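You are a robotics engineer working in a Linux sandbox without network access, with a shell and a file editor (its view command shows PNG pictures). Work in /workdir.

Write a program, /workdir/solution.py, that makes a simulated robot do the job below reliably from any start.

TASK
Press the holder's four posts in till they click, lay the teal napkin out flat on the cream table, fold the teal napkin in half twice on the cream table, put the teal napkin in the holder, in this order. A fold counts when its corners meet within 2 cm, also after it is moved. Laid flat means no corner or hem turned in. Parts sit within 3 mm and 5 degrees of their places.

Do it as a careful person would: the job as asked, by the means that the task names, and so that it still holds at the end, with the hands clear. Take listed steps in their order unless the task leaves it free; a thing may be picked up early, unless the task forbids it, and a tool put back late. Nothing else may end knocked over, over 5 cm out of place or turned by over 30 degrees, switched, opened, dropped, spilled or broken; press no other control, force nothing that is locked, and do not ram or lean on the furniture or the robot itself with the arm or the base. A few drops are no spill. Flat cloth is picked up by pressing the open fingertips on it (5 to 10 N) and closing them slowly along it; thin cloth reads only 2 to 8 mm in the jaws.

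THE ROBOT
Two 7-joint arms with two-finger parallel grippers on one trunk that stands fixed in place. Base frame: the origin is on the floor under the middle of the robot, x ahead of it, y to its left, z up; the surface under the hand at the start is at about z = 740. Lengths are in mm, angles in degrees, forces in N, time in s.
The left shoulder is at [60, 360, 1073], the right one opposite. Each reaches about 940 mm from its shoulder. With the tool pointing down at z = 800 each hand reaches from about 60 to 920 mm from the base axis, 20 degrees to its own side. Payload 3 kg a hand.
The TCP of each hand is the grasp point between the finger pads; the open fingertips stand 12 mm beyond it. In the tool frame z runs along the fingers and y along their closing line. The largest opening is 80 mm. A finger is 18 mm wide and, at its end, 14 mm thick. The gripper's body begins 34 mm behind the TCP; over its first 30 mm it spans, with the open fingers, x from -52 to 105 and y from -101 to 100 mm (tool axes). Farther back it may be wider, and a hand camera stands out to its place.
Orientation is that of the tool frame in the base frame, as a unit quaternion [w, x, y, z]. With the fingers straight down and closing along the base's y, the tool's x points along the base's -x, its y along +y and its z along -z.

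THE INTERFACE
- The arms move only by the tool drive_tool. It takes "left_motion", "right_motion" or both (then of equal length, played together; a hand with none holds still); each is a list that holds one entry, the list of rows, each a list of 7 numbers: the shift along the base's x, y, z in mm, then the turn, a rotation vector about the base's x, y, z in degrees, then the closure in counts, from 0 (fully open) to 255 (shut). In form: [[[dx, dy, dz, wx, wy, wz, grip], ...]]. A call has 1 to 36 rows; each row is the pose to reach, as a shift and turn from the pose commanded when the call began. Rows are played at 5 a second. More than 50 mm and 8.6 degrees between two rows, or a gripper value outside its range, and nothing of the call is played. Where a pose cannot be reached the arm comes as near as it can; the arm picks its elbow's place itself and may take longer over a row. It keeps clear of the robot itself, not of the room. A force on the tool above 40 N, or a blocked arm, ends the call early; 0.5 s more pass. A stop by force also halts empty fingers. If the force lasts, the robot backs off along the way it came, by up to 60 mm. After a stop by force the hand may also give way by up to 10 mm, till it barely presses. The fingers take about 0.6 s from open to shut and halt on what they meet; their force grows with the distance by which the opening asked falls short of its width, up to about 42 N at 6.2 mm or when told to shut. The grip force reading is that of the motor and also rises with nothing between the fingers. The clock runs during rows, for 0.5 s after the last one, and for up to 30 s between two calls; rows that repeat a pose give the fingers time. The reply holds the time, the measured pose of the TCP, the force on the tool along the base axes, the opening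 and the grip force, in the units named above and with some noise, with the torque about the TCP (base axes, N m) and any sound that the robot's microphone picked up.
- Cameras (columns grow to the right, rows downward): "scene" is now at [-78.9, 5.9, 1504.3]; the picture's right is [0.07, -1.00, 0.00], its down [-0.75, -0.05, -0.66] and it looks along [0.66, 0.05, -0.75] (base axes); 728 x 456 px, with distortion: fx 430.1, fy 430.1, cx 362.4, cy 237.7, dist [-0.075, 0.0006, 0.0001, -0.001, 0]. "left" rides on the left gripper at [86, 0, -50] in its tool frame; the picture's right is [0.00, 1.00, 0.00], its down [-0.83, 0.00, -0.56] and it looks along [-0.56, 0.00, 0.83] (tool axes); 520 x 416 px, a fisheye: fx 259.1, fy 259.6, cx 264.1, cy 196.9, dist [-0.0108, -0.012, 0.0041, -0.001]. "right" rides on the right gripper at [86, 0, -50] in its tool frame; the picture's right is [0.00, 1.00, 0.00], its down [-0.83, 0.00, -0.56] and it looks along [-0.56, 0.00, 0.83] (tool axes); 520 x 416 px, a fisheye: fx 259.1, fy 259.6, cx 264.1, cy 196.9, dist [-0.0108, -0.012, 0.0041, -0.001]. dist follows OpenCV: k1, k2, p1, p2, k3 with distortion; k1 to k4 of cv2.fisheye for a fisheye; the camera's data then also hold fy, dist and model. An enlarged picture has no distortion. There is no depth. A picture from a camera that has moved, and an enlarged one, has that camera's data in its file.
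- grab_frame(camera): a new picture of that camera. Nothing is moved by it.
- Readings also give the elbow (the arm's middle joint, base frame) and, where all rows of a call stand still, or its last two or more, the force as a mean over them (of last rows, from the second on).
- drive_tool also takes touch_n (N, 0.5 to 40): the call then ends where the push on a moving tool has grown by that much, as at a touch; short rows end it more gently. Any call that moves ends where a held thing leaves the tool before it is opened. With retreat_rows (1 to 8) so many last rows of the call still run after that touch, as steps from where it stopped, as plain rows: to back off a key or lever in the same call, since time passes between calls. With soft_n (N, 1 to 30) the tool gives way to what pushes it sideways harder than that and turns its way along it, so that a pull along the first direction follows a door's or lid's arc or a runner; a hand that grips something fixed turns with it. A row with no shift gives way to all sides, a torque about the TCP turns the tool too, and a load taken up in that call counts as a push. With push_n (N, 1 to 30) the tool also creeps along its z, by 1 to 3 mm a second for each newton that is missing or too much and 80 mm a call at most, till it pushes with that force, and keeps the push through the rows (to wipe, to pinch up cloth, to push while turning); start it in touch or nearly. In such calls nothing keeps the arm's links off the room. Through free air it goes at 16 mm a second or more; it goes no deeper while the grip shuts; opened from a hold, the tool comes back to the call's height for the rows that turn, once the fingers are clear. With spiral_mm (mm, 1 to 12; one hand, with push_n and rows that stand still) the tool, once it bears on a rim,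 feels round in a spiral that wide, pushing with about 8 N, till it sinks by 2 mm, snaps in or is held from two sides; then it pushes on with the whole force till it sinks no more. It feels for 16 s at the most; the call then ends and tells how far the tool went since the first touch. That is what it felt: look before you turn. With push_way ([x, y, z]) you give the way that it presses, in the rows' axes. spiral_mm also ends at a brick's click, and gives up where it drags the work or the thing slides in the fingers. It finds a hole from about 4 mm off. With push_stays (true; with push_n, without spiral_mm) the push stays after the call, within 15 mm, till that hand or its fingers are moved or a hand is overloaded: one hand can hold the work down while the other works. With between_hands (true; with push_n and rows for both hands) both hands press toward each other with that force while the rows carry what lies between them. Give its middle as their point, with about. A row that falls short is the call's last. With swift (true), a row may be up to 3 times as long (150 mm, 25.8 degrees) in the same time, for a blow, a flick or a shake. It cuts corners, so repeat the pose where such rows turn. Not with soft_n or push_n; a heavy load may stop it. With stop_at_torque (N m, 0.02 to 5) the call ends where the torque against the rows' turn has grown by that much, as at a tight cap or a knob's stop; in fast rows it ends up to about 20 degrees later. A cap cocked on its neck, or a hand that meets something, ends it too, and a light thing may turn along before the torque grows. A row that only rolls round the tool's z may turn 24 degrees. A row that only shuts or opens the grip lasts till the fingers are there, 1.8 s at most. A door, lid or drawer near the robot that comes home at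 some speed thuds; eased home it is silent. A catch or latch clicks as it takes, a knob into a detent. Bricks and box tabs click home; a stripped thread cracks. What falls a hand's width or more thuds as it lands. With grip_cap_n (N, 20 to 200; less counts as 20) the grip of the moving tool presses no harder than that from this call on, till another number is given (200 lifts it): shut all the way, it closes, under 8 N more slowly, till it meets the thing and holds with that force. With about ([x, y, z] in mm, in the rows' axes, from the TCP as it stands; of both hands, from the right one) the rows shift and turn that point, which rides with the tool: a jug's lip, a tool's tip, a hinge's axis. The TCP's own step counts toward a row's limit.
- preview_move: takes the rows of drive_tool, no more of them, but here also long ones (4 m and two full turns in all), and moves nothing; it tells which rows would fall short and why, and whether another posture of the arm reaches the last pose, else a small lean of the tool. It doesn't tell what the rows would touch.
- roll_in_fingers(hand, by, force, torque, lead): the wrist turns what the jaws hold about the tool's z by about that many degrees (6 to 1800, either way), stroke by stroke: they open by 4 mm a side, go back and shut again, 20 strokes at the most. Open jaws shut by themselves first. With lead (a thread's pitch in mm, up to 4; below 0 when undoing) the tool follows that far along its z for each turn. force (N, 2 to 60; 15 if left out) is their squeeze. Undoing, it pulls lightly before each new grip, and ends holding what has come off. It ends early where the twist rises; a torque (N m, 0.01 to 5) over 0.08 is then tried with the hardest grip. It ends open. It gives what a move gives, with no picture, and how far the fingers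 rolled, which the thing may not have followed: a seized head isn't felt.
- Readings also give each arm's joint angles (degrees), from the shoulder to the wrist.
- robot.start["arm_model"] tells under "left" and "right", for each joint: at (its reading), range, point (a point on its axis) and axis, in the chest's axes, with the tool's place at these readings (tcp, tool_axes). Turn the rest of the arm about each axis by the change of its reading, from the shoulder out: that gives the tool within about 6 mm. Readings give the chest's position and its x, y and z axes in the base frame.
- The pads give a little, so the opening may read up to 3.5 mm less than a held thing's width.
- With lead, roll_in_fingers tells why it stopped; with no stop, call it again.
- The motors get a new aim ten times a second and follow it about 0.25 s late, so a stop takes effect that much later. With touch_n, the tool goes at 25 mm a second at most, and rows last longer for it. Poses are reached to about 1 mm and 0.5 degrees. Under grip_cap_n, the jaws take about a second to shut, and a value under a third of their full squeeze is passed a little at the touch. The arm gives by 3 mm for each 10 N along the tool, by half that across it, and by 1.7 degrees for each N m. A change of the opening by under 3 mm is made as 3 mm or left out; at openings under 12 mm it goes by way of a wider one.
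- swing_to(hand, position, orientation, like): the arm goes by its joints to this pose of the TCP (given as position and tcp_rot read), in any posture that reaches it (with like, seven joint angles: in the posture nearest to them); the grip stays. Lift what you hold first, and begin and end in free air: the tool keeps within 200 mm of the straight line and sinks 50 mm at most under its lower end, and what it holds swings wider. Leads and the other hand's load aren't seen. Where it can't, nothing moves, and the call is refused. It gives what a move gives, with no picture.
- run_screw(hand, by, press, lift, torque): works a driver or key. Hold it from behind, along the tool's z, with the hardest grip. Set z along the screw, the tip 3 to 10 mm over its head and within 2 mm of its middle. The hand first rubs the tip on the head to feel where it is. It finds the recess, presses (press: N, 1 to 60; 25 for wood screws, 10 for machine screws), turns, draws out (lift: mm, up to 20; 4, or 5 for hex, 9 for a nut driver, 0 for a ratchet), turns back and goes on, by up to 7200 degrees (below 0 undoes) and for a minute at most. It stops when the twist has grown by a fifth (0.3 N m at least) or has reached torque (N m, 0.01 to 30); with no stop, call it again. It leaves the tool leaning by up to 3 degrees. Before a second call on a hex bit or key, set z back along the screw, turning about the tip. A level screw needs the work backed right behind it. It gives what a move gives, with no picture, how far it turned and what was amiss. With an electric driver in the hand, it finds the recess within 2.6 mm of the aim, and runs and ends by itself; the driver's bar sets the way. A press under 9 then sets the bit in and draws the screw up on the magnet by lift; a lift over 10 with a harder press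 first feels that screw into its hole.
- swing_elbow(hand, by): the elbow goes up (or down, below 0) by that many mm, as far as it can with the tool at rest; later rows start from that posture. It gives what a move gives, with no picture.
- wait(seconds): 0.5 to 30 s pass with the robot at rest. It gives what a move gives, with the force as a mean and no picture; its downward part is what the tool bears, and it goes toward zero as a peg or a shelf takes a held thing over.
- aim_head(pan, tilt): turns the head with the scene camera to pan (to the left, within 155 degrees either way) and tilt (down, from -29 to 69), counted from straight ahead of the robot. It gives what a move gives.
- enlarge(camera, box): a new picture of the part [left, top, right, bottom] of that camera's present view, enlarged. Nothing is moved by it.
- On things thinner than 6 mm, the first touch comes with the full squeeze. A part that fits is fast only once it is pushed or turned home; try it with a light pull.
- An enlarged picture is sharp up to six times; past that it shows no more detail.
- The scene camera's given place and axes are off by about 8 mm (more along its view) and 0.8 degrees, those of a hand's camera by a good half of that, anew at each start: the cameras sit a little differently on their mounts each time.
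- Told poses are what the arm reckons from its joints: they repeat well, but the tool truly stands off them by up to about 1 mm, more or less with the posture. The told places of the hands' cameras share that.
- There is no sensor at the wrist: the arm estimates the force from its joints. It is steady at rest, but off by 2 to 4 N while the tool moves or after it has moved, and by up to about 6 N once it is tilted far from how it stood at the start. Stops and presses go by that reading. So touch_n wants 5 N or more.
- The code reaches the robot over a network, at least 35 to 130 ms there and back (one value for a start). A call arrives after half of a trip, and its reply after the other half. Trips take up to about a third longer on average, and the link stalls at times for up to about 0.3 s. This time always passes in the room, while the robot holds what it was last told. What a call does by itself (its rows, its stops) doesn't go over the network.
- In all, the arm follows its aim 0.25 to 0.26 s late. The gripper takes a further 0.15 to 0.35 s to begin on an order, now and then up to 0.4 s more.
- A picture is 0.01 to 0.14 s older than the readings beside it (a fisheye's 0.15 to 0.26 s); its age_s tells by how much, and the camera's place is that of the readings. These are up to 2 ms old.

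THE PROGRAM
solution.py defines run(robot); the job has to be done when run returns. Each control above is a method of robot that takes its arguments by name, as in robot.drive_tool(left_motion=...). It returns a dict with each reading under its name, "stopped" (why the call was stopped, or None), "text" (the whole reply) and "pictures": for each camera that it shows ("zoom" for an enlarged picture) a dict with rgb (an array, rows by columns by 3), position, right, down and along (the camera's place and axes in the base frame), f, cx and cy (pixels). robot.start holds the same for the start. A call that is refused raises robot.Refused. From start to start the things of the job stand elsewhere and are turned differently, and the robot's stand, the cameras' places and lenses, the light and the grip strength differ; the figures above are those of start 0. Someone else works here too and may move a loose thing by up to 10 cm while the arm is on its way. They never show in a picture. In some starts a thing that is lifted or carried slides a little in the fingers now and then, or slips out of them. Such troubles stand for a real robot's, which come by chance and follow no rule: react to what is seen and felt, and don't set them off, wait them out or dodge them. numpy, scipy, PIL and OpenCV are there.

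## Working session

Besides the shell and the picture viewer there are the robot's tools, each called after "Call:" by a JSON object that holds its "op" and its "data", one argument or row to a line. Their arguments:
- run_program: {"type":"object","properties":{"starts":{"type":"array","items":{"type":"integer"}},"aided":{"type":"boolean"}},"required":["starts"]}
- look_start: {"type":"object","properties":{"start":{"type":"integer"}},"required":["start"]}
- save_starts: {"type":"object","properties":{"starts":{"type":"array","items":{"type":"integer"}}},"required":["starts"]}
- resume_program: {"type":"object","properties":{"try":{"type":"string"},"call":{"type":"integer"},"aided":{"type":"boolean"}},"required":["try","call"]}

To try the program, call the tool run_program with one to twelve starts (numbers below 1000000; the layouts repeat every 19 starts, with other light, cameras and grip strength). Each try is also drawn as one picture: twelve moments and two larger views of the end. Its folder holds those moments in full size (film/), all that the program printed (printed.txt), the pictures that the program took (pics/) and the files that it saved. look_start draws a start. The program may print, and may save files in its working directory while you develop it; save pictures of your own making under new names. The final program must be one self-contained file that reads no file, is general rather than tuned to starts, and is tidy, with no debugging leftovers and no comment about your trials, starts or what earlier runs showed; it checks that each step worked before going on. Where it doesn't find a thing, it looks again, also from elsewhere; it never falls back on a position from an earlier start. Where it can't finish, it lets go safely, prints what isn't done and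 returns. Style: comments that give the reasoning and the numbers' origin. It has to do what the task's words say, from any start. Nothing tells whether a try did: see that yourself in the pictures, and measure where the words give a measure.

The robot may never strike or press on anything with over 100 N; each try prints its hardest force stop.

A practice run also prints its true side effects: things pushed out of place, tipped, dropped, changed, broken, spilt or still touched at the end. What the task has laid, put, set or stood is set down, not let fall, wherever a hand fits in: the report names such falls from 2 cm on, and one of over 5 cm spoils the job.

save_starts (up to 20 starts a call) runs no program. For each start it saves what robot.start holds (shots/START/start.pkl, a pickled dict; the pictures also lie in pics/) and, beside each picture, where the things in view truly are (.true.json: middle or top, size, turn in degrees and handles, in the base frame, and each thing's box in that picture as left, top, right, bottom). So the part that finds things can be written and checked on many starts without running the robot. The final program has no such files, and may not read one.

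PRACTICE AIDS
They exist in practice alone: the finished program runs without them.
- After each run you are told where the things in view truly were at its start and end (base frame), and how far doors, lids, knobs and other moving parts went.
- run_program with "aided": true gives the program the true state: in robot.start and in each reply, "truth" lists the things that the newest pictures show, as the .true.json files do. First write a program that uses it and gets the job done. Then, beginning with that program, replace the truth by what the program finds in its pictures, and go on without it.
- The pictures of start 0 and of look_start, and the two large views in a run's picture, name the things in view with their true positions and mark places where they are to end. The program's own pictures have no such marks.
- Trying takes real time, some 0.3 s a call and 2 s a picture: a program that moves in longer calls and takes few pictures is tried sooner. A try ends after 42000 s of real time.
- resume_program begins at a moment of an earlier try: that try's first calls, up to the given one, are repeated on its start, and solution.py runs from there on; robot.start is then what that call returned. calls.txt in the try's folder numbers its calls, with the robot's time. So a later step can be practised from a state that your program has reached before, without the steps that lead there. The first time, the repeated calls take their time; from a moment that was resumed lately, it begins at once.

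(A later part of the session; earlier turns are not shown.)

```bash
cd /workdir && cat src/a_core.py src/c_room.py
```

```text
import contextlib
import itertools
import math

import cv2
import numpy as np
from scipy import ndimage, optimize
from scipy.spatial.transform import Rotation
import time, pickle, json  # DEV
np.set_printoptions(precision=1, suppress=True, linewidth=200)  # DEV
def log(*a): open("log.txt", "a").write(" ".join(str(x) for x in a) + "\n")  # DEV

# Lengths are in mm, angles in degrees, forces in N; places are in the base frame.

# ---- The robot, from its description ----
HANDS = ("left", "right")
OTHER = {"left": "right", "right": "left"}
SIDE = {"left": 1.0, "right": -1.0}
SHOULDER = {"left": np.array([60.0, 360.0, 1073.0]), "right": np.array([60.0, -360.0, 1073.0])}
DOWN = np.diag([-1.0, 1.0, -1.0])   # fingers down, hand camera toward the robot
UP = np.array([0.0, 0.0, 1.0])
FULL_OPEN = 80.0
TIP = 12.0                          # the fingertips stand this far beyond the TCP
FINGER = (18.0, 14.0)               # a fingertip's width and thickness
WRIST_BACK, WRIST_OFF = 207.0, 88.0  # the wrist's middle from the TCP (arm model)
UPPER_ARM, FOREARM = 327.0, 393.0   # (arm model)
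ELBOW_MAX_Y = 388.0                 # the elbow bulges by 95 mm, and the wall on the left may stand at 515
ARM_MAX, ARM_MIN = 690.0, 245.0     # shoulder to wrist: 719 stretched, 225 folded, less a margin
ROLL_RANGE = {"left": (-195.0, 105.0), "right": (-105.0, 195.0)}  # last joint, less 14 degrees
MAX_ROWS = 36

TABLE_Z = 740.0


class Trouble(Exception):
    """A step has failed in a way that trying again does not mend."""


# ---- Geometry ----

def unit(v):
    v = np.asarray(v, float)
    return v / max(np.linalg.norm(v), 1e-9)


def heading(deg):
    """The level unit vector at that angle from the base's x."""
    return np.array([math.cos(math.radians(deg)), math.sin(math.radians(deg))])


def angle_of(v):
    return math.degrees(math.atan2(v[1], v[0]))


def wrap(deg, period=360.0):
    return (deg + period / 2) % period - period / 2


def left_of(v):
    return np.array([-v[1], v[0]])


def at(xy, z):
    return np.array([xy[0], xy[1], z], float)


def dist(a, b):
    return float(np.linalg.norm(np.asarray(a, float) - np.asarray(b, float)))


def placed(points, pose):
    """Points of a thing's own plane in the base frame; its pose is (x, y, angle)."""
    u = heading(pose[2])
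    return np.asarray(pose[:2]) + np.asarray(points, float) @ np.array([u, left_of(u)])


def rectangle(length, width):
    return np.array([[-1, -1], [1, -1], [1, 1], [-1, 1]]) * [length / 2, width / 2]


class Pose:
    """A tool pose: the TCP, a yaw about the vertical and a lean.

    At yaw 0 the hand camera looks along +x and the jaws close along y. The
    lean is a level vector: the fingers point that way by its length in degrees.
    Blending these numbers never winds the wrist the long way round.
    """

    def __init__(self, p, yaw=0.0, lean=(0.0, 0.0)):
        self.p, self.yaw, self.lean = np.array(p, float), float(yaw), np.array(lean, float)

    @property
    def rot(self):
        swing, turn = (cv2.Rodrigues(np.radians(v))[0] for v in ([self.lean[1], -self.lean[0], 0], [0, 0, self.yaw]))
        return swing @ turn @ DOWN

    def moved(self, shift):
        return Pose(self.p + shift, self.yaw, self.lean)

    @property
    def tilt(self):
        return float(self.lean @ heading(self.yaw))

    def at_height(self, z):
        return Pose(at(self.p, z), self.yaw, self.lean)

    def blend(self, other, t):
        return Pose(self.p + t * (other.p - self.p), self.yaw + t * (other.yaw - self.yaw),
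                    self.lean + t * (other.lean - self.lean))
    def __repr__(self): return f"<{self.p} yaw {self.yaw:.0f} lean {self.lean}>"  # DEV


def tilted(p, yaw, tilt):
    """A pose tilted about the jaws' closing line, so both fingertips stay level; above 0 the camera dips."""
    return Pose(p, yaw, tilt * heading(yaw))


def dip(tilt):
    """How far under the TCP a tilted finger's lowest edge lies."""
    return TIP * math.cos(math.radians(tilt)) + FINGER[0] / 2 * math.sin(math.radians(abs(tilt)))


def bearing(hand, p):
    """The direction from that hand's shoulder to a place."""
    return angle_of(np.asarray(p)[:2] - SHOULDER[hand][:2])


def wrist_of(hand, pose):
    z = pose.rot[:, 2]
    flange = pose.p - WRIST_BACK * z
    # The wrist's middle lies beside the tool's axis, toward the forearm, which comes from above.
    back = SHOULDER[hand] + 150.0 * UP - flange
    return flange + WRIST_OFF * unit(back - (back @ z) * z)


def elbow_of(hand, wrist):
    """The elbow stands in the arm's upright plane; a hand drawn in sends it back and outward."""
    arm = wrist - SHOULDER[hand]
    length = np.linalg.norm(arm)
    rise = math.asin(arm[2] / length) + math.acos((UPPER_ARM ** 2 + length ** 2 - FOREARM ** 2) / (2 * UPPER_ARM * length))
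    return SHOULDER[hand] + UPPER_ARM * at(math.cos(rise) * unit(arm[:2]), math.sin(rise))


def reaches(hand, pose, spare=0.0):
    """Whether the arm gets there with its last joint in range and its elbow off the wall."""
    wrist, (low, high) = wrist_of(hand, pose), ROLL_RANGE[hand]
    return (ARM_MIN + spare <= dist(wrist, SHOULDER[hand]) <= ARM_MAX - spare
            and low <= pose.yaw - bearing(hand, pose.p) <= high
            and (hand == "right" or elbow_of(hand, wrist)[1] < max(ELBOW_MAX_Y, wrist[1])))


def wrist_bend(hand, pose):
    """The angle between forearm and fingers at a pose within reach."""
    wrist = wrist_of(hand, pose)
    return math.degrees(math.acos(unit(wrist - elbow_of(hand, wrist)) @ pose.rot[:, 2]))


# ---- Cameras ----

class View:
    """A picture with its camera's place, corrected by a mount error (turn, shift in its axes)."""

    def __init__(self, picture, error=np.zeros(6)):
        self.picture, self.rgb = picture, picture["rgb"]
        told = np.array([picture["right"], picture["down"], picture["along"]], float).T
        told = Rotation.from_matrix(told).as_matrix()
        self.axes = told @ Rotation.from_rotvec(error[:3], degrees=True).as_matrix()
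        self.eye = np.asarray(picture["position"], float) + told @ error[3:]
        self.focal = np.array([picture["f"], picture.get("fy", picture["f"])])
        self.middle = np.array([picture["cx"], picture["cy"]])
        self.size = np.array(self.rgb.shape[1::-1])

    def project(self, points):
        """The pixels of points (any shape ending in 3)."""
        c = (np.asarray(points, float) - self.eye) @ self.axes
        k, model = self.picture.get("dist"), self.picture.get("model")
        if model == "fisheye":
            r = np.maximum(np.hypot(c[..., 0], c[..., 1]), 1e-9)
            t = np.arctan2(r, c[..., 2])
            bent = t * (1 + k[0] * t ** 2 + k[1] * t ** 4 + k[2] * t ** 6 + k[3] * t ** 8)
            xy = c[..., :2] * (np.where(t < 1.5, bent, 9.0) / r)[..., None]
        else:
            xy = c[..., :2] / np.maximum(c[..., 2:], 1.0)
            if model == "radial":
                x, y = np.clip(xy[..., 0], -1.5, 1.5), np.clip(xy[..., 1], -1.5, 1.5)
                r2 = x * x + y * y
                gain = 1 + k[0] * r2 + k[1] * r2 ** 2 + k[4] * r2 ** 3
                xy = np.stack([x * gain + 2 * k[2] * x * y + k[3] * (r2 + 2 * x * x),
                               y * gain + k[2] * (r2 + 2 * y * y) + 2 * k[3] * x * y], -1)
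        return xy * self.focal + self.middle

    def rays(self, pixels):
        """Unit directions in the base frame through pixels (n by 2)."""
        xy = (np.asarray(pixels, float).reshape(-1, 1, 2) - self.middle) / self.focal
        k, model = self.picture.get("dist"), self.picture.get("model")
        if model == "fisheye":
            xy = cv2.fisheye.undistortPoints(xy, np.eye(3), np.asarray(k, float))
        elif model == "radial":
            xy = cv2.undistortPoints(xy, np.eye(3), np.asarray(k, float))
        d = np.c_[xy.reshape(-1, 2), np.ones(len(xy))] @ self.axes.T
        return d / np.linalg.norm(d, axis=1, keepdims=True)

    def on_level(self, pixels, z):
        """Where the rays through pixels meet the level plane at height z (n by 2)."""
        d = self.rays(pixels)
        return (self.eye + d * ((z - self.eye[2]) / np.minimum(d[:, 2], -1e-3))[:, None])[:, :2]

    def sample(self, points, image=None):
        """The picture's values at points (rows by columns by 3); 0 outside the picture."""
        uv = self.project(points).astype(np.float32)
        return cv2.remap(self.rgb if image is None else image, uv[..., 0], uv[..., 1], cv2.INTER_LINEAR)


class Chart:
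    """A level map seen from above, with x up and y to the left, `step` mm to a cell."""

    def __init__(self, centre, half, step):
        self.step = step
        self.origin = np.asarray(centre[:2], float) + half
        self.shape = tuple(np.round(np.ones(2) * 2 * half / step).astype(int) + 1)

    def places(self, cells):
        return self.origin - np.asarray(cells, float)[..., ::-1] * self.step

    def cells(self, places):
        """(column, row) of places."""
        return ((self.origin - np.asarray(places, float)[..., :2]) / self.step)[..., ::-1]

    def grid(self, z):
        rows, cols = np.indices(self.shape)
        return np.dstack([self.places(np.dstack([cols, rows])), np.full(self.shape, float(z))])

    def mask(self, polygon):
        out = np.zeros(self.shape, np.uint8)
        cv2.fillPoly(out, [np.round(self.cells(polygon) * 16).astype(np.int32)], 1, shift=4)
        return out > 0


# ---- The robot's calls ----

class Rig:
    """Keeps the latest readings and turns poses into rows."""

    def __init__(self, robot):
        self.robot = robot
        self.now = dict(robot.start)
        self.opening = {h: self.width(h) if self.width(h) > 16 else 0.0 for h in HANDS}
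        self.mount = {c: np.zeros(6) for c in ("scene",) + HANDS}
        self.clicks = 0

    def note(self, reply):
        self.now.update(reply)
        self.clicks += "snap" in str(reply.get("heard"))
        if reply.get("heard"): log("      heard", reply["heard"], self.now["time_s"])  # DEV
        if self.now["left_elbow"][1] > 410: log("      ELBOW", self.now["left_elbow"], self.pose("left"), self.now["left_joint angles"])  # DEV
        return reply

    def width(self, hand):
        return self.now[hand + "_width"]

    def force(self, hand):
        return np.array(self.now[hand + "_wrist_force"], float)

    def rot(self, hand):
        w, x, y, z = self.now[hand + "_tcp_rot"]
        return Rotation.from_quat([x, y, z, w]).as_matrix()

    def pose(self, hand):
        rot, p = self.rot(hand), self.now[hand + "_position"]
        z = rot[:, 2]
        lean = unit(z[:2]) * math.degrees(math.acos(np.clip(-z[2], -1, 1)))
        yaw = angle_of((Pose(p, 0.0, lean).rot @ DOWN).T @ -rot[:, 0])
        middle = bearing(hand, p) + np.mean(ROLL_RANGE[hand])
        return Pose(p, middle + wrap(yaw - middle), lean)

    @staticmethod
    def rows(start, steps):
        """The rows for [(pose, opening), ...] from a start; their turns run on past half a turn."""
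        rows, last = [], np.zeros(3)
        for pose, opening in steps:
            turn = Rotation.from_matrix(pose.rot @ start.rot.T).as_rotvec(degrees=True)
            last = min(turn, turn - 360 * unit(turn), key=lambda option: dist(option, last))
            rows.append([*map(float, pose.p - start.p), *map(float, last),
                         int(np.clip(round(255 * (1 - opening / FULL_OPEN)), 0, 255))])
        return rows

    def can_follow(self, way):
        """Whether the robot's own preview finds a list of {hand: pose} within reach and clear of itself."""
        motions = {hand + "_motion": [self.rows(self.pose(hand), [(poses[hand], 0) for poses in way])]
                   for hand in way[0]}
        try:
            text = self.robot.preview_move(**motions)["text"]
        except self.robot.Refused:
            log("      preview refused")  # DEV
            return False
        if "fall short" in text: log("      preview", text.replace("\n", " | ")[:200])  # DEV
        return "fall short" not in text

    def play(self, steps, **options):
        """Plays {hand: [(pose, opening), ...]}; a stop ends it."""
        starts = {hand: self.pose(hand) for hand in steps}
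        for first in range(0, len(next(iter(steps.values()))), MAX_ROWS):
            motions = {}
            for hand in steps:
                part = steps[hand][first:first + MAX_ROWS]
                motions[hand + "_motion"] = [self.rows(starts[hand], part)]
                starts[hand], self.opening[hand] = part[-1]
            reply = self.note(self.robot.drive_tool(**motions, **options))
            if reply["stopped"]:
                log("      stop:", reply["stopped"][:110], {h: self.pose(h) for h in steps})  # DEV
                break
        return reply

    def follow(self, ways, speed=200.0, opening=None, rest=0, **options):
        """Takes the hands through {hand: [poses]} together, starting and ending gently."""
        ways = {h: [self.pose(h)] + list(w) for h, w in ways.items()}
        legs = len(next(iter(ways.values()))) - 1
        # Each leg's length in rows: five rows a second, at most 45 mm and 7.5 degrees a row.
        spans = [max(max(dist(w[i].p, w[i + 1].p) / min(speed / 5, 45.0),
                         math.hypot(w[i + 1].yaw - w[i].yaw, dist(w[i].lean, w[i + 1].lean)) / 7.0, 1e-3)
                     for w in ways.values()) for i in range(legs)]
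        marks = np.r_[0.0, np.cumsum(spans)]
        count = math.ceil(marks[-1]) + (1 if marks[-1] > 1.5 else 0)
        steps = np.ones(count)
        steps[[0, -1]] = 0.5
        times = np.interp(np.cumsum(steps) / steps.sum() * marks[-1], marks, np.arange(legs + 1))
        rows = {}
        for hand, way in ways.items():
            gap = self.opening[hand] if opening is None else opening
            poses = [way[min(int(t), legs - 1)].blend(way[min(int(t), legs - 1) + 1], t - min(int(t), legs - 1))
                     for t in times]
            rows[hand] = [(pose, gap) for pose in poses + poses[-1:] * rest]
        return self.play(rows, **options)

    def go(self, goals, **options):
        return self.follow({h: [pose] for h, pose in goals.items()}, **options)

    def set_jaws(self, hands, opening, rows=1, rest=2, **options):
        """Takes the jaws to that opening in so many rows, with the hands at rest."""
        return self.play({h: [(self.pose(h), w) for w in [*np.linspace(self.opening[h], opening, rows + 1)[1:]] + [opening] * rest]
                          for h in hands}, **options)

    def swing(self, hand, pose, joints):
        """Goes to a pose by the joints, to the posture nearest to those angles; by rows if that is refused."""
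        x, y, z, w = map(float, Rotation.from_matrix(pose.rot).as_quat())
        try:
            self.note(self.robot.swing_to(hand=hand, position=pose.p.tolist(), orientation=[w, x, y, z],
                                          like=[float(angle) for angle in joints]))
        except self.robot.Refused:
< truncated lines 350-411 >
...elf.table[:2]) @ np.array([u, left_of(u)]).T
        return min(TABLE_SIZE[0] / 2 - own[:, 0].max(), TABLE_SIZE[1] / 2 - np.abs(own[:, 1]).max())

    def leeway(self, pose, jaws):
        """How far hand and fingers stay from the standing posts and from the holder's and the block's rims.

        These all rise from the table, so where a pose is clear, the way straight down to it is clear too.
        """
        posts = [*placed(HOLES, self.holder)[list(self.seated)], *placed(SEATS, self.block)[list(set(self.in_block))]]
        balls = [(*post, z, BALL_RADIUS) for post in posts
                 for z in np.linspace(HOLDER_Z, POST_FOOT_Z + POST_LENGTH - BALL_RADIUS, 7)]
        # The rims count from 4 mm under their tops, so that fingers may stand on those.
        boxes = placed(rectangle(HOLDER_SIDE, HOLDER_SIDE), self.holder), placed(rectangle(*BLOCK_SIZE), self.block)
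        rims = np.vstack([np.linspace(box, np.roll(box, 1, 0), 30).reshape(-1, 2) for box in boxes])
        balls = np.vstack(balls + [np.c_[rims, np.tile([HOLDER_Z - 4, 0.0], (len(rims), 1))]])
        own = (balls[:, :3] - pose.p) @ pose.rot
        span = np.array([FINGER[0] / 2, jaws / 2 + FINGER[1] + 1])
        return min(np.min(np.linalg.norm(own - np.clip(own, low, high), axis=1) - balls[:, 3])
                   for low, high in HAND_BOXES + [(at(-span, -34), at(span, TIP))])

    def clear(self, hand, pose, jaws):
        """Whether a hand may stand there: within reach, its body off walls and table, and 3 mm off the rigid things."""
        return (reaches(hand, pose) and self.wall_gap(pose) > 0 and min(pose.p[2] + HAND_BODY @ pose.rot[2]) > TABLE_Z + 12
                and (pose.p[2] > TRAVEL_Z or self.leeway(pose, jaws) > 3))

    def pose_at(self, hand, p, prefer=None, turns=range(-180, 181, 5), tilts=(0,), spare=0.0):
        """A pose at p that reach and walls allow, turned and tilted as little as may be; or None."""
        prefer = bearing(hand, p) if prefer is None else prefer
        for tilt in tilts:
            poses = [tilted(p, prefer + turn, tilt) for turn in turns]
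            poses = [pose for pose in poses if reaches(hand, pose, spare) and self.wall_gap(pose) > -10]
            if poses:
                return min(poses, key=lambda pose: abs(pose.yaw - prefer) - 4 * min(self.wall_gap(pose), 10))
        return None

    def travel(self, hand, goal, height=TRAVEL_Z, **options):
        """Up, across and down to a pose. False if the hand was stopped or fell short."""
        start = self.rig.pose(hand)
        way = [goal]
        if goal.p[2] < height:
            way.insert(0, goal.at_height(height))
        if start.p[2] < height - 3:
            way.insert(0, start.at_height(height))
        if dist(start.p[:2], goal.p[:2]) < 25 and abs(start.yaw - goal.yaw) < 10:
            way = [goal]
        reply = self.rig.follow({hand: way}, **options)
        self.mind_elbow(hand)
        return not reply["stopped"] and dist(self.rig.pose(hand).p, goal.p) < 8

    def mind_elbow(self, hand):
        """Untwists the left arm when its elbow, some 70 mm thick, strays toward the wall."""
        if hand == "left" and self.rig.now["left_elbow"][1] > self.table[1] + TABLE_SIZE[1] / 2 - 115:
            pose, joints = self.rig.pose(hand), list(self.rig.now["left_joint angles"])
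            joints[0], joints[2] = -bearing(hand, pose.p), 0.0
            self.rig.swing(hand, pose, joints)

    def park(self, hands=HANDS):
        """Takes the hands out of the head's view; by the joints, which also resets the elbows."""
        away = {h: self.rig.pose(h) for h in hands if dist(self.rig.pose(h).p, PARK[h].p) > 10}
        # Such a swing may sink by 50 mm.
        low = {h: pose.at_height(TRAVEL_Z + 55) for h, pose in away.items() if pose.p[2] < TRAVEL_Z + 50}
        if low:
            self.rig.go(low)
        for hand in away:
            self.rig.swing(hand, PARK[hand], PARK_JOINTS)

    def settle(self, hand, goal):
        """Takes out the millimetre or two by which a long move ends off its goal."""
        for _ in range(3):
            if dist(self.rig.pose(hand).p, goal.p) > 0.5:
                self.rig.go({hand: goal}, rest=1)

    # -- looking --

    def look_from(self, aim):
        """The head's view with that pan and tilt."""
        if dist(self.rig.now["head pan, tilt"], aim) > 1:
            self.rig.note(self.rig.robot.aim_head(pan=aim[0], tilt=aim[1]))
        return self.look("scene")

    def look_closely(self, outline):
        """An enlarged view from the head of that outline on the table."""
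        return self.rig.enlarge(self.look("scene"), [at(p, TABLE_Z) for p in outline])

    def look(self, camera):
        view = self.rig.look(camera)
        if camera not in self.cream:
            # Before the table is found: the part ahead of the robot that any table it works at covers.
            area = (placed(rectangle(450, 750), (675, 75, 0)) if self.table is None
                    else placed(rectangle(*TABLE_SIZE), self.table))
            self.cream[camera] = cream_of(view, area)
        return view

    def find_things(self):
        """Table, holder and block from the head's camera, turning the head if one is missing."""
        for aim in HEAD_AIMS:
            view, cream = self.look_from(aim), self.cream["scene"]
            table = find_table(view, cream)
            holder = None if table is None else find_holder(view, cream, table)
            block = None if holder is None else find_block(view, cream, table, holder)
            if block is not None:
                self.table, self.holder, self.block = table, holder, block
                return view
        raise Trouble("the table, the holder or the posts' block was not found")

    def survey(self):
        """Finds the things, and the cameras' mount errors from the holder's holes seen from several sides."""
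        self.park()
        scene = self.find_things()
        sightings = []

        def sight(camera, view):
            holder = find_holder(view, self.cream[camera], self.table)
            if holder is not None:
                holder[2] = self.holder[2] + wrap(holder[2] - self.holder[2], 90)
                if dist(holder[:2], self.holder[:2]) < 60:
                    sightings.extend((camera, view.picture, k, view.project(at(place, HOLDER_Z)))
                                     for k, place in holes_in(view, holder).items())

        sight("scene", self.rig.enlarge(scene, [at(p, HOLDER_Z) for p in placed(rectangle(400, 400), self.holder)]))
        for hand in HANDS:
            away = heading(bearing(hand, self.holder))
            short = max(0.0, dist(self.holder[:2], SHOULDER[hand][:2]) - 720)
            spot = self.holder[:2] - away * short
            spot[1] = max(spot[1], self.table[1] - TABLE_SIZE[1] / 2 + 150)
            for turn, z in ((40, 950), (-35, 1000), (-115, 1000)):
                self.travel(hand, Pose(at(spot, z), angle_of(away) + turn * SIDE[hand], away * min(short / 8, 15)), rest=1)
                sight(hand, self.look(hand))
            self.park([hand])
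        if min(sum(s[0] == camera for s in sightings) for camera in self.rig.mount) < 3:
            return False
        mounts, holder = fit_mounts(sightings, self.holder)
        self.rig.mount.update(mounts)
        self.find_things()
        if dist(holder[:2], self.holder[:2]) < 8:
            self.holder = holder
        return True

    def refind_holder(self):
        """The holder's pose anew from the head, with its holes keeping their numbers."""
        self.park()
        for aim, loaded in itertools.product(HEAD_AIMS, (False, True)):
            holder = find_holder(self.look_from(aim), self.cream["scene"], self.table, loaded)
            if holder is not None:
                self.holder = np.r_[holder[:2], self.holder[2] + wrap(holder[2] - self.holder[2], 90)]
                return
        raise Trouble("the holder is no longer to be seen")

    def refind_block(self):
        """The block's pose anew from the head, unless the closer look before still agrees with that."""
        self.park()
        block = find_block(self.look_from(HEAD_AIMS[0]), self.cream["scene"], self.table, self.holder)
        if block is not None and dist(block[:2], self.block[:2]) > 18:
            self.block = np.r_[block[:2], self.block[2] + wrap(block[2] - self.block[2], 180)]

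    def grip_post(self, hand, pose, foot_z):
        """Shuts the jaws on the upright post near that pose, after a last look; False if it isn't there."""
        self.travel(hand, pose.at_height(foot_z + POST_LENGTH + 47), opening=POST_JAWS, rest=1)
        place, score = find_upright_post(self.look(hand), self.cream[hand], pose.p, foot_z, 16.0)
        if score < POST_SEEN:
            return False
        pose = Pose(at(place, pose.p[2]), pose.yaw, pose.lean)
        above = pose.at_height(foot_z + POST_LENGTH + TIP + 6)
        self.rig.go({hand: above})
        self.settle(hand, above)
        self.rig.go({hand: pose}, touch_n=8)
        if self.rig.pose(hand).p[2] < above.p[2] - 15:     # past the post's top, so it is between the fingers
            self.settle(hand, pose)
            self.rig.set_jaws([hand], 0.0, rows=2)
        log("  grip", hand, pose, "w", self.rig.width(hand), "t", self.rig.now["time_s"])  # DEV
        if not self.holds_post(hand):
            self.let_go_post(hand)
        return self.holds_post(hand)

    def holds_post(self, hand):
        return abs(self.rig.width(hand) - 2 * POST_RADIUS) < 3.0

    def let_go_post(self, hand):
        self.rig.set_jaws([hand], POST_JAWS, rows=3)
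        self.rig.go({hand: self.rig.pose(hand).at_height(TRAVEL_Z)}, speed=150)

    def slide_holder(self, goal, near=10.0, square=5.0):
        """Slides the holder by a seated post to within `near` mm and `square` degrees of a pose."""
        for _ in range(6):
            self.refind_holder()
            self.home = self.holder if self.home is None else self.home
            log("  slide: holder", self.holder, "goal", goal, devtruth(self.rig, "napkin holder"), "t", self.rig.now["time_s"])  # DEV
            if dist(self.holder[:2], goal[:2]) < near and abs(self.holder[2] - goal[2]) < square:
                return True
            move = next(filter(None, (self.holder_move(hand, self.holder + part * (goal - self.holder))
                                      for part in (1.0, 0.5) for hand in HANDS[::-1])), None)
            if move is None:
                return False
            hand, start, end = move
            if self.grip_post(hand, start, POST_FOOT_Z):
                self.rig.go({hand: end}, speed=60)
                log("    slid", start, end, self.rig.force(hand), self.rig.now[hand + "_ft_torque"])  # DEV
                self.let_go_post(hand)
        return False

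    def holder_move(self, hand, goal):
        """(hand, pose at a post, pose at that post's goal), or None.

        A round post turns in the jaws under about 0.25 N m, so the one is taken about which the
        table's friction has the least moment: in line with the shift, or off it to suit the turn.
        """
        shift, turn = goal[:2] - self.holder[:2], goal[2] - self.holder[2]
        spin = 103.0 ** 2 * math.radians(turn)      # friction acts 103 mm from such a square's middle on average

        def moment(k):
            arms = [placed(HOLES[k], pose) - pose[:2] for pose in (self.holder, goal)]
            return max(abs(spin - left_of(arm) @ shift) for arm in arms)

        for k in sorted(self.seated, key=moment):
            here, there = (at(placed(HOLES[k], pose), HOLDER_GRIP_Z) for pose in (self.holder, goal))
            for swing in sorted(range(-100, 101, 10), key=abs):
                yaw = bearing(hand, here) + swing - turn / 2
                ends = Pose(here, yaw), Pose(there, yaw + turn)
                if all(reaches(hand, pose, 5.0) and self.wall_gap(pose) > 5 for pose in ends):
                    return (hand, *ends)
        return None

    def sight_block(self):
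        """Takes the block's exact pose from close by, True if it could; if it has been moved, the head finds it again."""
        for _ in range(3):
            spot = at(self.block, 915.0)
            spot[1] = min(spot[1], self.table[1] + TABLE_SIZE[1] / 2 - 115)
            spot[:2] = within_reach("left", spot, 750.0)
            along = wrap(self.block[2], 180)
            pose = self.pose_at("left", spot, along, tilts=(0, -15))
            if pose is not None and self.travel("left", pose, rest=1):
                view, cream = self.look("left"), self.cream["left"]
                rough = find_block(view, cream, self.table, self.holder)
                if rough is not None:
                    rough[2] = self.block[2] + wrap(rough[2] - self.block[2], 180)
                    exact = refine_block(view, cream, rough)
                    near = dist(rough[:2], self.block[:2]) < 40
                    self.block = rough if exact is None else exact
                    if exact is not None and near:
                        return True
                    continue
            self.refind_block()
        return False

    def teal_on_table(self, view, camera, chart):
        """The chart's cells where this view shows the napkin."""
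        teal = view.sample(chart.grid(TABLE_Z + 1), tints(view, self.cream[camera]))[..., 0] < -0.15
        return teal & seen(view, chart.grid(TABLE_Z)) & chart.mask(placed(rectangle(*TABLE_SIZE), self.table))

    def level_at(self, p):
        """The height of what lies under a place: the holder's top or the table's."""
        outline = placed(rectangle(HOLDER_SIDE, HOLDER_SIDE), self.holder).astype(np.float32)
        return HOLDER_Z if cv2.pointPolygonTest(outline, (float(p[0]), float(p[1])), False) > 0 else TABLE_Z

    def open_spot(self, radius):
        """A place that both hands reach, with bare table for up to that radius round it."""
        chart = Chart(self.table, np.array([360.0, 510.0]), 5.0)
        bare = (chart.mask(placed(rectangle(*TABLE_SIZE), self.table))
                & ~chart.mask(placed(rectangle(HOLDER_SIDE, HOLDER_SIDE), self.holder))
                & ~chart.mask(placed(rectangle(*BLOCK_SIZE), self.block))
                & ~self.teal_on_table(self.look("scene"), "scene", chart))
        space, places = ndimage.distance_transform_edt(bare) * chart.step, chart.grid(0)[..., :2]
        for hand in HANDS:
            span = np.linalg.norm(places - SHOULDER[hand][:2], axis=-1)
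            space[(span > 740) | (span < 430)] = 0
        score = np.minimum(space, radius) - 0.02 * np.linalg.norm(places - self.holder[:2], axis=-1)
        return places[np.unravel_index(score.argmax(), score.shape)]


def within_reach(hand, p, radius):
    """The level place nearest to p that lies within that radius of the hand's shoulder."""
    out = np.asarray(p[:2]) - SHOULDER[hand][:2]
    return SHOULDER[hand][:2] + unit(out) * min(np.linalg.norm(out), radius)
```

```bash
cd /workdir && sed -n 345,380p src/a_core.py && sed -n 1,35p src/c_room.py && cat src/f_cloth.py
```

```text
        x, y, z, w = map(float, Rotation.from_matrix(pose.rot).as_quat())
        try:
            self.note(self.robot.swing_to(hand=hand, position=pose.p.tolist(), orientation=[w, x, y, z],
                                          like=[float(angle) for angle in joints]))
        except self.robot.Refused:
            log("      swing refused")  # DEV
            self.go({hand: pose})

    def raise_elbow(self, hand):
        """Brings an elbow that has dodged outward back over its arm, if it can, with the tool at rest."""
        with contextlib.suppress(self.robot.Refused):
            self.note(self.robot.swing_elbow(hand=hand, by=80.0))

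    def wait(self, seconds):
        return self.note(self.robot.wait(seconds=seconds))

    def look(self, camera):
        picture = self.note(self.robot.grab_frame(camera=camera))["pictures"][camera]
        return View(picture, self.mount[camera])

    def enlarge(self, view, points):
        """The part of the head's present view that holds these points, enlarged."""
        pixels = view.project(points)
        box = np.r_[np.maximum(pixels.min(0), 0), np.minimum(pixels.max(0), view.size - 1)]
        reply = self.note(self.robot.enlarge(camera="scene", box=[int(v) for v in box]))
        return View(reply["pictures"]["zoom"], self.mount["scene"])
# DEV<


def devtruth(rig, name):
    t = rig.now.get("truth") or []
    t = t["things"] if isinstance(t, dict) else t
    return [(x.get("centre"), x.get("tilt"), x.get("yaw")) if "own_corners" not in x else (np.array(x["own_corners"]).astype(int).tolist(), x["lies_open"], x["top_z"]) for x in t if x["name"] == name]
# DEV>
# ---- The work place ----

PARK = {"left": Pose([430.0, 380.0, 1250.0]), "right": Pose([430.0, -330.0, 1250.0])}  # out of the head's view
PARK_JOINTS = (0, -33, 0, 124, 0, 89, 0)
HEAD_AIMS = ((8, 44), (20, 52), (-8, 52), (8, 36))     # the first takes in the whole table
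TRAVEL_Z = 890.0    # a carried post's foot then clears the other posts and the crumpled napkin (about 830)
POST_JAWS = 32.0    # leaves 9 mm a side round a post
HOLDER_GRIP_Z = 792.0   # the TCP at a seated post: the hand's body is then 13 mm over the others
# The hand's body with its camera, and the wrist above it (tool axes), from the robot's description.
HAND_BODY = np.array([[x, y, z] for x, y in ((-40, -101), (-40, 101), (40, 101), (110, 25), (110, -25), (40, -101))
                      for z in (-34, -100)] + [[-55, 0, -200], [55, 0, -200], [0, 55, -200], [0, -55, -200]], float)
HAND_BOXES = [((-40, -101, -100), (40, 101, -34)), ((-52, -30, -100), (110, 30, -34))]    # the same as two boxes


class Room:
    """What is known of the table and the rigid things on it, and safe ways round them."""

    def __init__(self, robot):
        self.rig = Rig(robot)
        self.cream = {}
        self.table = self.holder = self.block = None
        self.seated = set()     # the holder's holes that have their posts
        self.in_block = []      # the block's seats that may hold a post
        self.lane = 0.0         # the y along which the napkin is worked
        self.home = None        # where the holder stood before it was slid anywhere

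    # -- moving --

    def wall_gap(self, pose):
        """How far the hand stays inside the table's left, far and right edges, where walls and counter stand."""
        body = pose.p + HAND_BODY @ pose.rot.T
        u = heading(self.table[2])
        own = (body[:, :2] - self.table[:2]) @ np.array([u, left_of(u)]).T
        return min(TABLE_SIZE[0] / 2 - own[:, 0].max(), TABLE_SIZE[1] / 2 - np.abs(own[:, 1]).max())

# ---- Handling cloth ----

PINCH_JAWS = 44.0           # narrower jaws raise no ridge in a cloth this stiff
PINCH_PUSH = 7.0            # the task gives 5 to 10 N
HOLDING = 0.9               # one layer reads about 1.8 in the jaws, empty ones up to 0.7
TOUCH_Z = TABLE_Z + TIP     # the TCP with the fingertips on the table
OVER_POSTS = 835.0          # the TCP with the fingertips 10 mm over a post
# A brush, as (way out from a corner's tip, fingertips over the table): low to draw out a ruck,
# then higher to turn a standing flap of 16 mm over by its tip, and down on that flap.
BRUSH = ((-52, 4.5), (-26, 4.5), (-12, 9), (6, 9), (6, 1.5))


class Pinch:
    """Where open jaws come down on the cloth, and the angle across which they close, give or take `slack`.

    The hand shifts by `sweep` as they close; at half the jaws' width one finger stands still and the other rakes.
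    With no push, they close just over the cloth, round something that stands up from it.
    """

    def __init__(self, place, angle, jaws=PINCH_JAWS, sweep=(0.0, 0.0), slack=0, push=PINCH_PUSH, tilts=(0, 12, -15, 22, -28)):
        self.place, self.angle, self.jaws, self.slack, self.push = np.array(place), angle, jaws, slack, push
        self.sweep, self.tilts = np.array(sweep), tilts


class Hold:
    """The hands that hold the cloth, moving as one body; its angle is square to the line between them."""

    def __init__(self, poses, angle=0.0):
        places = [poses[hand].p[:2] for hand in HANDS if hand in poses]
        self.middle, self.gap = np.mean(places, 0), dist(places[0], places[-1])
        self.angle = wrap(angle_of(places[0] - places[-1]) - 90) if len(poses) == 2 else angle
        self.yaws = {hand: pose.yaw - self.angle for hand, pose in poses.items()}
        # Hands that stand close keep their lean along that line, which holds their wrists apart.
        self.splays = {hand: pose.lean @ heading(self.angle + 90) if 0 < self.gap < 220 else 0.0 for hand, pose in poses.items()}

    def poses(self, middle, z, angle):
        """The hands' poses there, leaning along that angle as little as their reach allows; or None."""
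        ahead = heading(angle)
        for lean in (0, 8, -8, 16, -16, 24, -24, 32, 40, 48, 56):
            poses = {hand: Pose(at(middle + SIDE[hand] * self.gap / 2 * left_of(ahead), z), yaw + angle,
                                lean * ahead + self.splays[hand] * left_of(ahead))
                     for hand, yaw in self.yaws.items()}
            if all(reaches(hand, pose) for hand, pose in poses.items()):
                return poses
        return None

    def lift_way(self, middle, z, angle):
        """Up by 200 mm at the most, and on in an even turn to that place."""
        low = min(z, TOUCH_Z + 200)
        return [self.poses(self.middle + t * (middle - self.middle), low + t * (z - low),
                           self.angle + t * (angle - self.angle)) for t in np.linspace(0, 1, 5)]


class Hands:
    """Pinches, carries and lets go of the napkin."""

    def __init__(self, room):
        self.room, self.rig = room, room.rig
        self.pinches = {}

    # -- planning --

    @staticmethod
    def footprint(pose):
        """The outline of the hand's body from above."""
        return cv2.convexHull(np.vstack([pose.p + HAND_BODY @ pose.rot.T, pose.p])[:, :2].astype(np.float32))

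    def apart(self, poses):
        """Whether the hands keep 15 mm between them."""
        outlines = [self.footprint(pose) for pose in poses]
        return all(cv2.pointPolygonTest(one, tuple(map(float, p)), True) < -15
                   for one, other in itertools.permutations(outlines, 2)
                   for t in (0, 0.25, 0.5, 0.75) for p in (other + t * (np.roll(other, 1, 0) - other))[:, 0])

    def stances(self, hand, pinch):
        """(cost, pose) of the best ways in which a hand can make that pinch."""
        out = []
        for turn in range(-pinch.slack, pinch.slack + 1, 30):
            for half in range(-2, 3):
                yaw = wrap(pinch.angle, 180) + turn + 180 * half
                poses = (tilted(at(pinch.place, self.room.level_at(pinch.place) + dip(tilt)), yaw, tilt)
                         for tilt in pinch.tilts)
                # With the wrist nearly straight the arm misjudges its push, by as much as 60 N.
                pose = next((pose for pose in poses if self.room.clear(hand, pose, pinch.jaws)
                             and (wrist_bend(hand, pose) > 20 or not pinch.push)), None)
                if pose is not None:
                    out.append((0.3 * abs(turn) + abs(pose.tilt) + 0.1 * abs(yaw - bearing(hand, pinch.place)), pose))
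        return sorted(out, key=lambda option: option[0])[:7]

    def approach(self, poses):
        """The way to over those poses; the wrists do their turning while the hands are still far apart."""
        def between(hand, along, turned):
            start, end = self.rig.pose(hand), poses[hand].at_height(TRAVEL_Z + 30)
            turn = start.blend(end, turned)
            return Pose(start.blend(end, along).p, turn.yaw, turn.lean)

        return [{hand: between(hand, *shares) for hand in poses} for shares in ((0.3, 0.5), (0.6, 1), (1, 1))]

    def plan(self, pinches, route):
        """The best poses for {hand: pinch} from which `route` finds the hold a clear way; or None."""
        options = itertools.product(*(self.stances(hand, pinch) for hand, pinch in pinches.items()))
        previews = 0
        for option in sorted(options, key=lambda option: sum(cost for cost, _ in option)):
            poses = {hand: pose for hand, (_, pose) in zip(pinches, option)}
            way = self.apart(poses.values()) and route(Hold(poses))
            if way and all(way) and all(self.room.clear(hand, pose, 0.0) for stop in way for hand, pose in stop.items()):
                if self.rig.can_follow(self.approach(poses) + [poses] + way):
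                    return poses
                previews += 1
                if previews == 3:
                    break
        return None

    # -- moving --

    def holds(self, hand):
        return self.rig.width(hand) > HOLDING

    def poses(self, hands=None):
        return {hand: self.rig.pose(hand) for hand in hands or self.pinches}

    def shift(self, by, hands=None, **options):
        return self.rig.go({hand: pose.moved(by) for hand, pose in self.poses(hands).items()}, **options)

    def hover(self, pinches, poses):
        """Takes the open hands to over their poses; False if they didn't get there."""
        self.pinches = pinches
        jaws = max(pinch.jaws for pinch in pinches.values())
        way = self.approach(poses)
        self.rig.follow({h: [stop[h] for stop in way] + [pose.at_height(TRAVEL_Z)] for h, pose in poses.items()},
                        speed=225, opening=jaws, rest=1)
        for hand in poses:
            self.room.mind_elbow(hand)
        return all(dist(self.rig.pose(h).p, pose.at_height(TRAVEL_Z).p) < 8 for h, pose in poses.items())

    def descend(self, poses, jaws=None):
        """Comes down to those poses; from a post's height on by touch, since things may have been moved."""
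        self.rig.go({h: pose.at_height(max(min(self.rig.pose(h).p[2], OVER_POSTS), pose.p[2] + 20)) for h, pose in poses.items()},
                    speed=150, opening=jaws)
        self.rig.go(poses, speed=40, touch_n=12)

    def press(self, force, hands):
        """Lets the hands creep down till they push with that force."""
        for _ in range(5):
            self.rig.play({h: [(self.rig.pose(h), self.rig.opening[h])] * 5 for h in hands}, push_n=force, push_way=STRAIGHT_DOWN)
            if min(self.rig.force(hand)[2] for hand in hands) > 0.7 * force:
                break

    def work_jaws(self, opening, shifts, rows, **options):
        """Takes the jaws evenly to an opening while each hand of {hand: shift} shifts level."""
        steps = np.r_[np.linspace(0, 1, rows + 1)[1:], 1, 1]
        self.rig.play({h: [(pose.moved(at(t * shifts[h], 0)), (1 - t) * self.rig.opening[h] + t * opening) for t in steps]
                       for h, pose in self.poses(shifts).items()}, **options)

    def pinch(self, poses, jaws=None):
        """From above, presses the fingers on the cloth, closes them and lifts a little; True if all hold."""
        push = max(pinch.push for pinch in self.pinches.values())
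        self.descend({h: pose.moved((10 if push else 7) * UP) for h, pose in poses.items()}, jaws)
        if push:
            self.press(push, poses)
        off = [(self.rig.pose(h).p - poses[h].p) for h in poses]; f = [self.rig.force(h)[2] for h in poses]  # DEV
        self.work_jaws(0.0, {h: self.pinches[h].sweep for h in poses}, 8,
                       **(dict(push_n=push, push_way=STRAIGHT_DOWN) if push else {}))
        self.shift(15 * UP, poses, speed=60)
        log("  pinch", *poses.values(), "off", *off, "F", np.array(f), "w", [self.rig.width(h) for h in poses], "t", self.rig.now["time_s"])  # DEV
        return all(map(self.holds, poses))

    def carry(self, way, speed, rest=1):
        """Takes the hands through a list of {hand: pose}; True if they get to its end and still hold.

        A call ends early where a hand loses its hold or an elbow has to dodge, so it goes on from there.
        """
        way = list(filter(None, way))
        for _ in range(4):
            way = [self.poses()] + way
            reply = self.rig.follow({h: [poses[h] for poses in way[1:]] for h in self.pinches}, speed, rest=rest)
            now = self.poses()
            if all(dist(now[h].p, way[-1][h].p) < 8 for h in now):
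                return all(map(self.holds, now))
            log("  short", now, [l for l in reply["text"].splitlines() if "out of reach" in l])  # DEV
            if "blocked" in str(reply["stopped"]):
                self.rig.raise_elbow("left")
            elif max(np.linalg.norm(self.rig.force(hand)) for hand in now) > 25:
                break
            detours = [sum(dist(a[h].p, now[h].p) + dist(now[h].p, b[h].p) - dist(a[h].p, b[h].p) for h in now)
                       for a, b in zip(way, way[1:])]
            way = way[int(np.argmin(detours)) + 1:]
        return False

    def draw_taut(self, most, ease):
        """Parts the hands slowly till the cloth pulls, and eases off, or till they are `most` apart."""
        hold = Hold(self.poses())

        def part(by, **options):
            way = at(left_of(heading(hold.angle)) * by / 2, 0)
            return self.rig.go({h: pose.moved(SIDE[h] * way) for h, pose in self.poses().items()}, **options)

        if len(self.pinches) == 2 and hold.gap < most and part(most - hold.gap, speed=14, touch_n=6)["stopped"]:
            f = [self.rig.force(h)[1] for h in HANDS]  # DEV
            part(-ease, speed=40)
            log("  taut", round(hold.gap), round(Hold(self.poses()).gap), np.array(f), np.array([self.rig.force(h)[1] for h in HANDS]))  # DEV

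    def set_down(self):
        """Where a carry has ended early, takes the cloth down to the middle of the lane."""
        if any(self.holds(h) and pose.p[2] > self.room.level_at(pose.p) + TIP + 40 for h, pose in self.poses().items()):
            hold = Hold(self.poses())
            log("  set down", self.poses())  # DEV
            high = max(TRAVEL_Z, *(pose.p[2] for pose in self.poses().values()))
            spot = np.array([self.room.table[0] - 20, self.room.lane])
            self.carry([hold.poses(hold.middle, high, hold.angle), hold.poses(spot - [60, 0], high, hold.angle / 2),
                        hold.poses(spot, OVER_POSTS, 0)], 120)
            if all(pose.p[2] < OVER_POSTS + 10 for pose in self.poses().values()):
                self.descend({h: pose.at_height(TOUCH_Z + 14) for h, pose in self.poses().items()})

    def let_go(self, shifts=None):
        """Opens the jaws and rises."""
        self.set_down()
        self.work_jaws(max(pinch.jaws for pinch in self.pinches.values()),
                       shifts or {h: -pinch.sweep for h, pinch in self.pinches.items()}, 6)
        self.shift(40 * UP, speed=80)
        self.rig.go({h: pose.at_height(max(pose.p[2], TRAVEL_Z + 55)) for h, pose in self.poses().items()})

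    def heap_aside(self, outline, avoid):
        """Lifts the napkin by a pinch near its middle, but off the places to avoid, and heaps it on open table."""
        spot = self.room.open_spot(130.0)

        def route(hold):
            return [hold.poses(place, TOUCH_Z + z, 0) for place, z in
                    ((hold.middle, 150), (hold.middle, 350), (spot - [50, 0], 350), (spot, 150), (spot + [40, 0], 25))]

        places = [place for place in Chart(outline.middle, 120.0, 20.0).grid(0)[..., :2].reshape(-1, 2)
                  if outline.depth(place) > 20 and all(dist(place, other) > 45 for other in avoid)]
        for place, hand in itertools.product(sorted(places, key=lambda place: dist(place, outline.middle)), HANDS):
            pinches = {hand: Pinch(place, 0, 56.0, slack=90)}
            poses = self.plan(pinches, route)
            if poses:
                if self.hover(pinches, poses) and self.pinch(poses):
                    self.carry(route(Hold(self.poses())), 120)
                return self.let_go()

    def stroke(self, place, out):
        """(hand, poses) of a brush outward over a corner, begun with the camera over that corner; or None."""
        strokes = []
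        for hand, tilt, turn in itertools.product(HANDS, (0, 12, -15, -28), range(-180, 181, 30)):
            way = [tilted(at(place + step * out, TABLE_Z + dip(tilt) + gap), bearing(hand, place) + turn, tilt)
                   for step, gap in BRUSH]
            if all(self.room.clear(hand, pose, 0.0) for pose in (way[0], way[-1])) and reaches(hand, way[0].at_height(TRAVEL_Z + 55)):
                cost = abs(tilt) + 15 * heading(way[0].yaw) @ out + 0.05 * abs(turn) - 10 * SIDE[hand] * out[1]
                strokes.append((cost, hand, way))
        return min(strokes, key=lambda stroke: stroke[0])[1:] if strokes else None

    def brush(self, hand, way):
        """Makes that stroke with shut fingers, and rests on the corner, since a crease gives slowly."""
        self.descend({hand: way[0]}, 0.0)
        self.rig.follow({hand: way[1:]}, speed=25, rest=8, touch_n=12)
        self.shift(25 * UP, [hand], speed=80)
```

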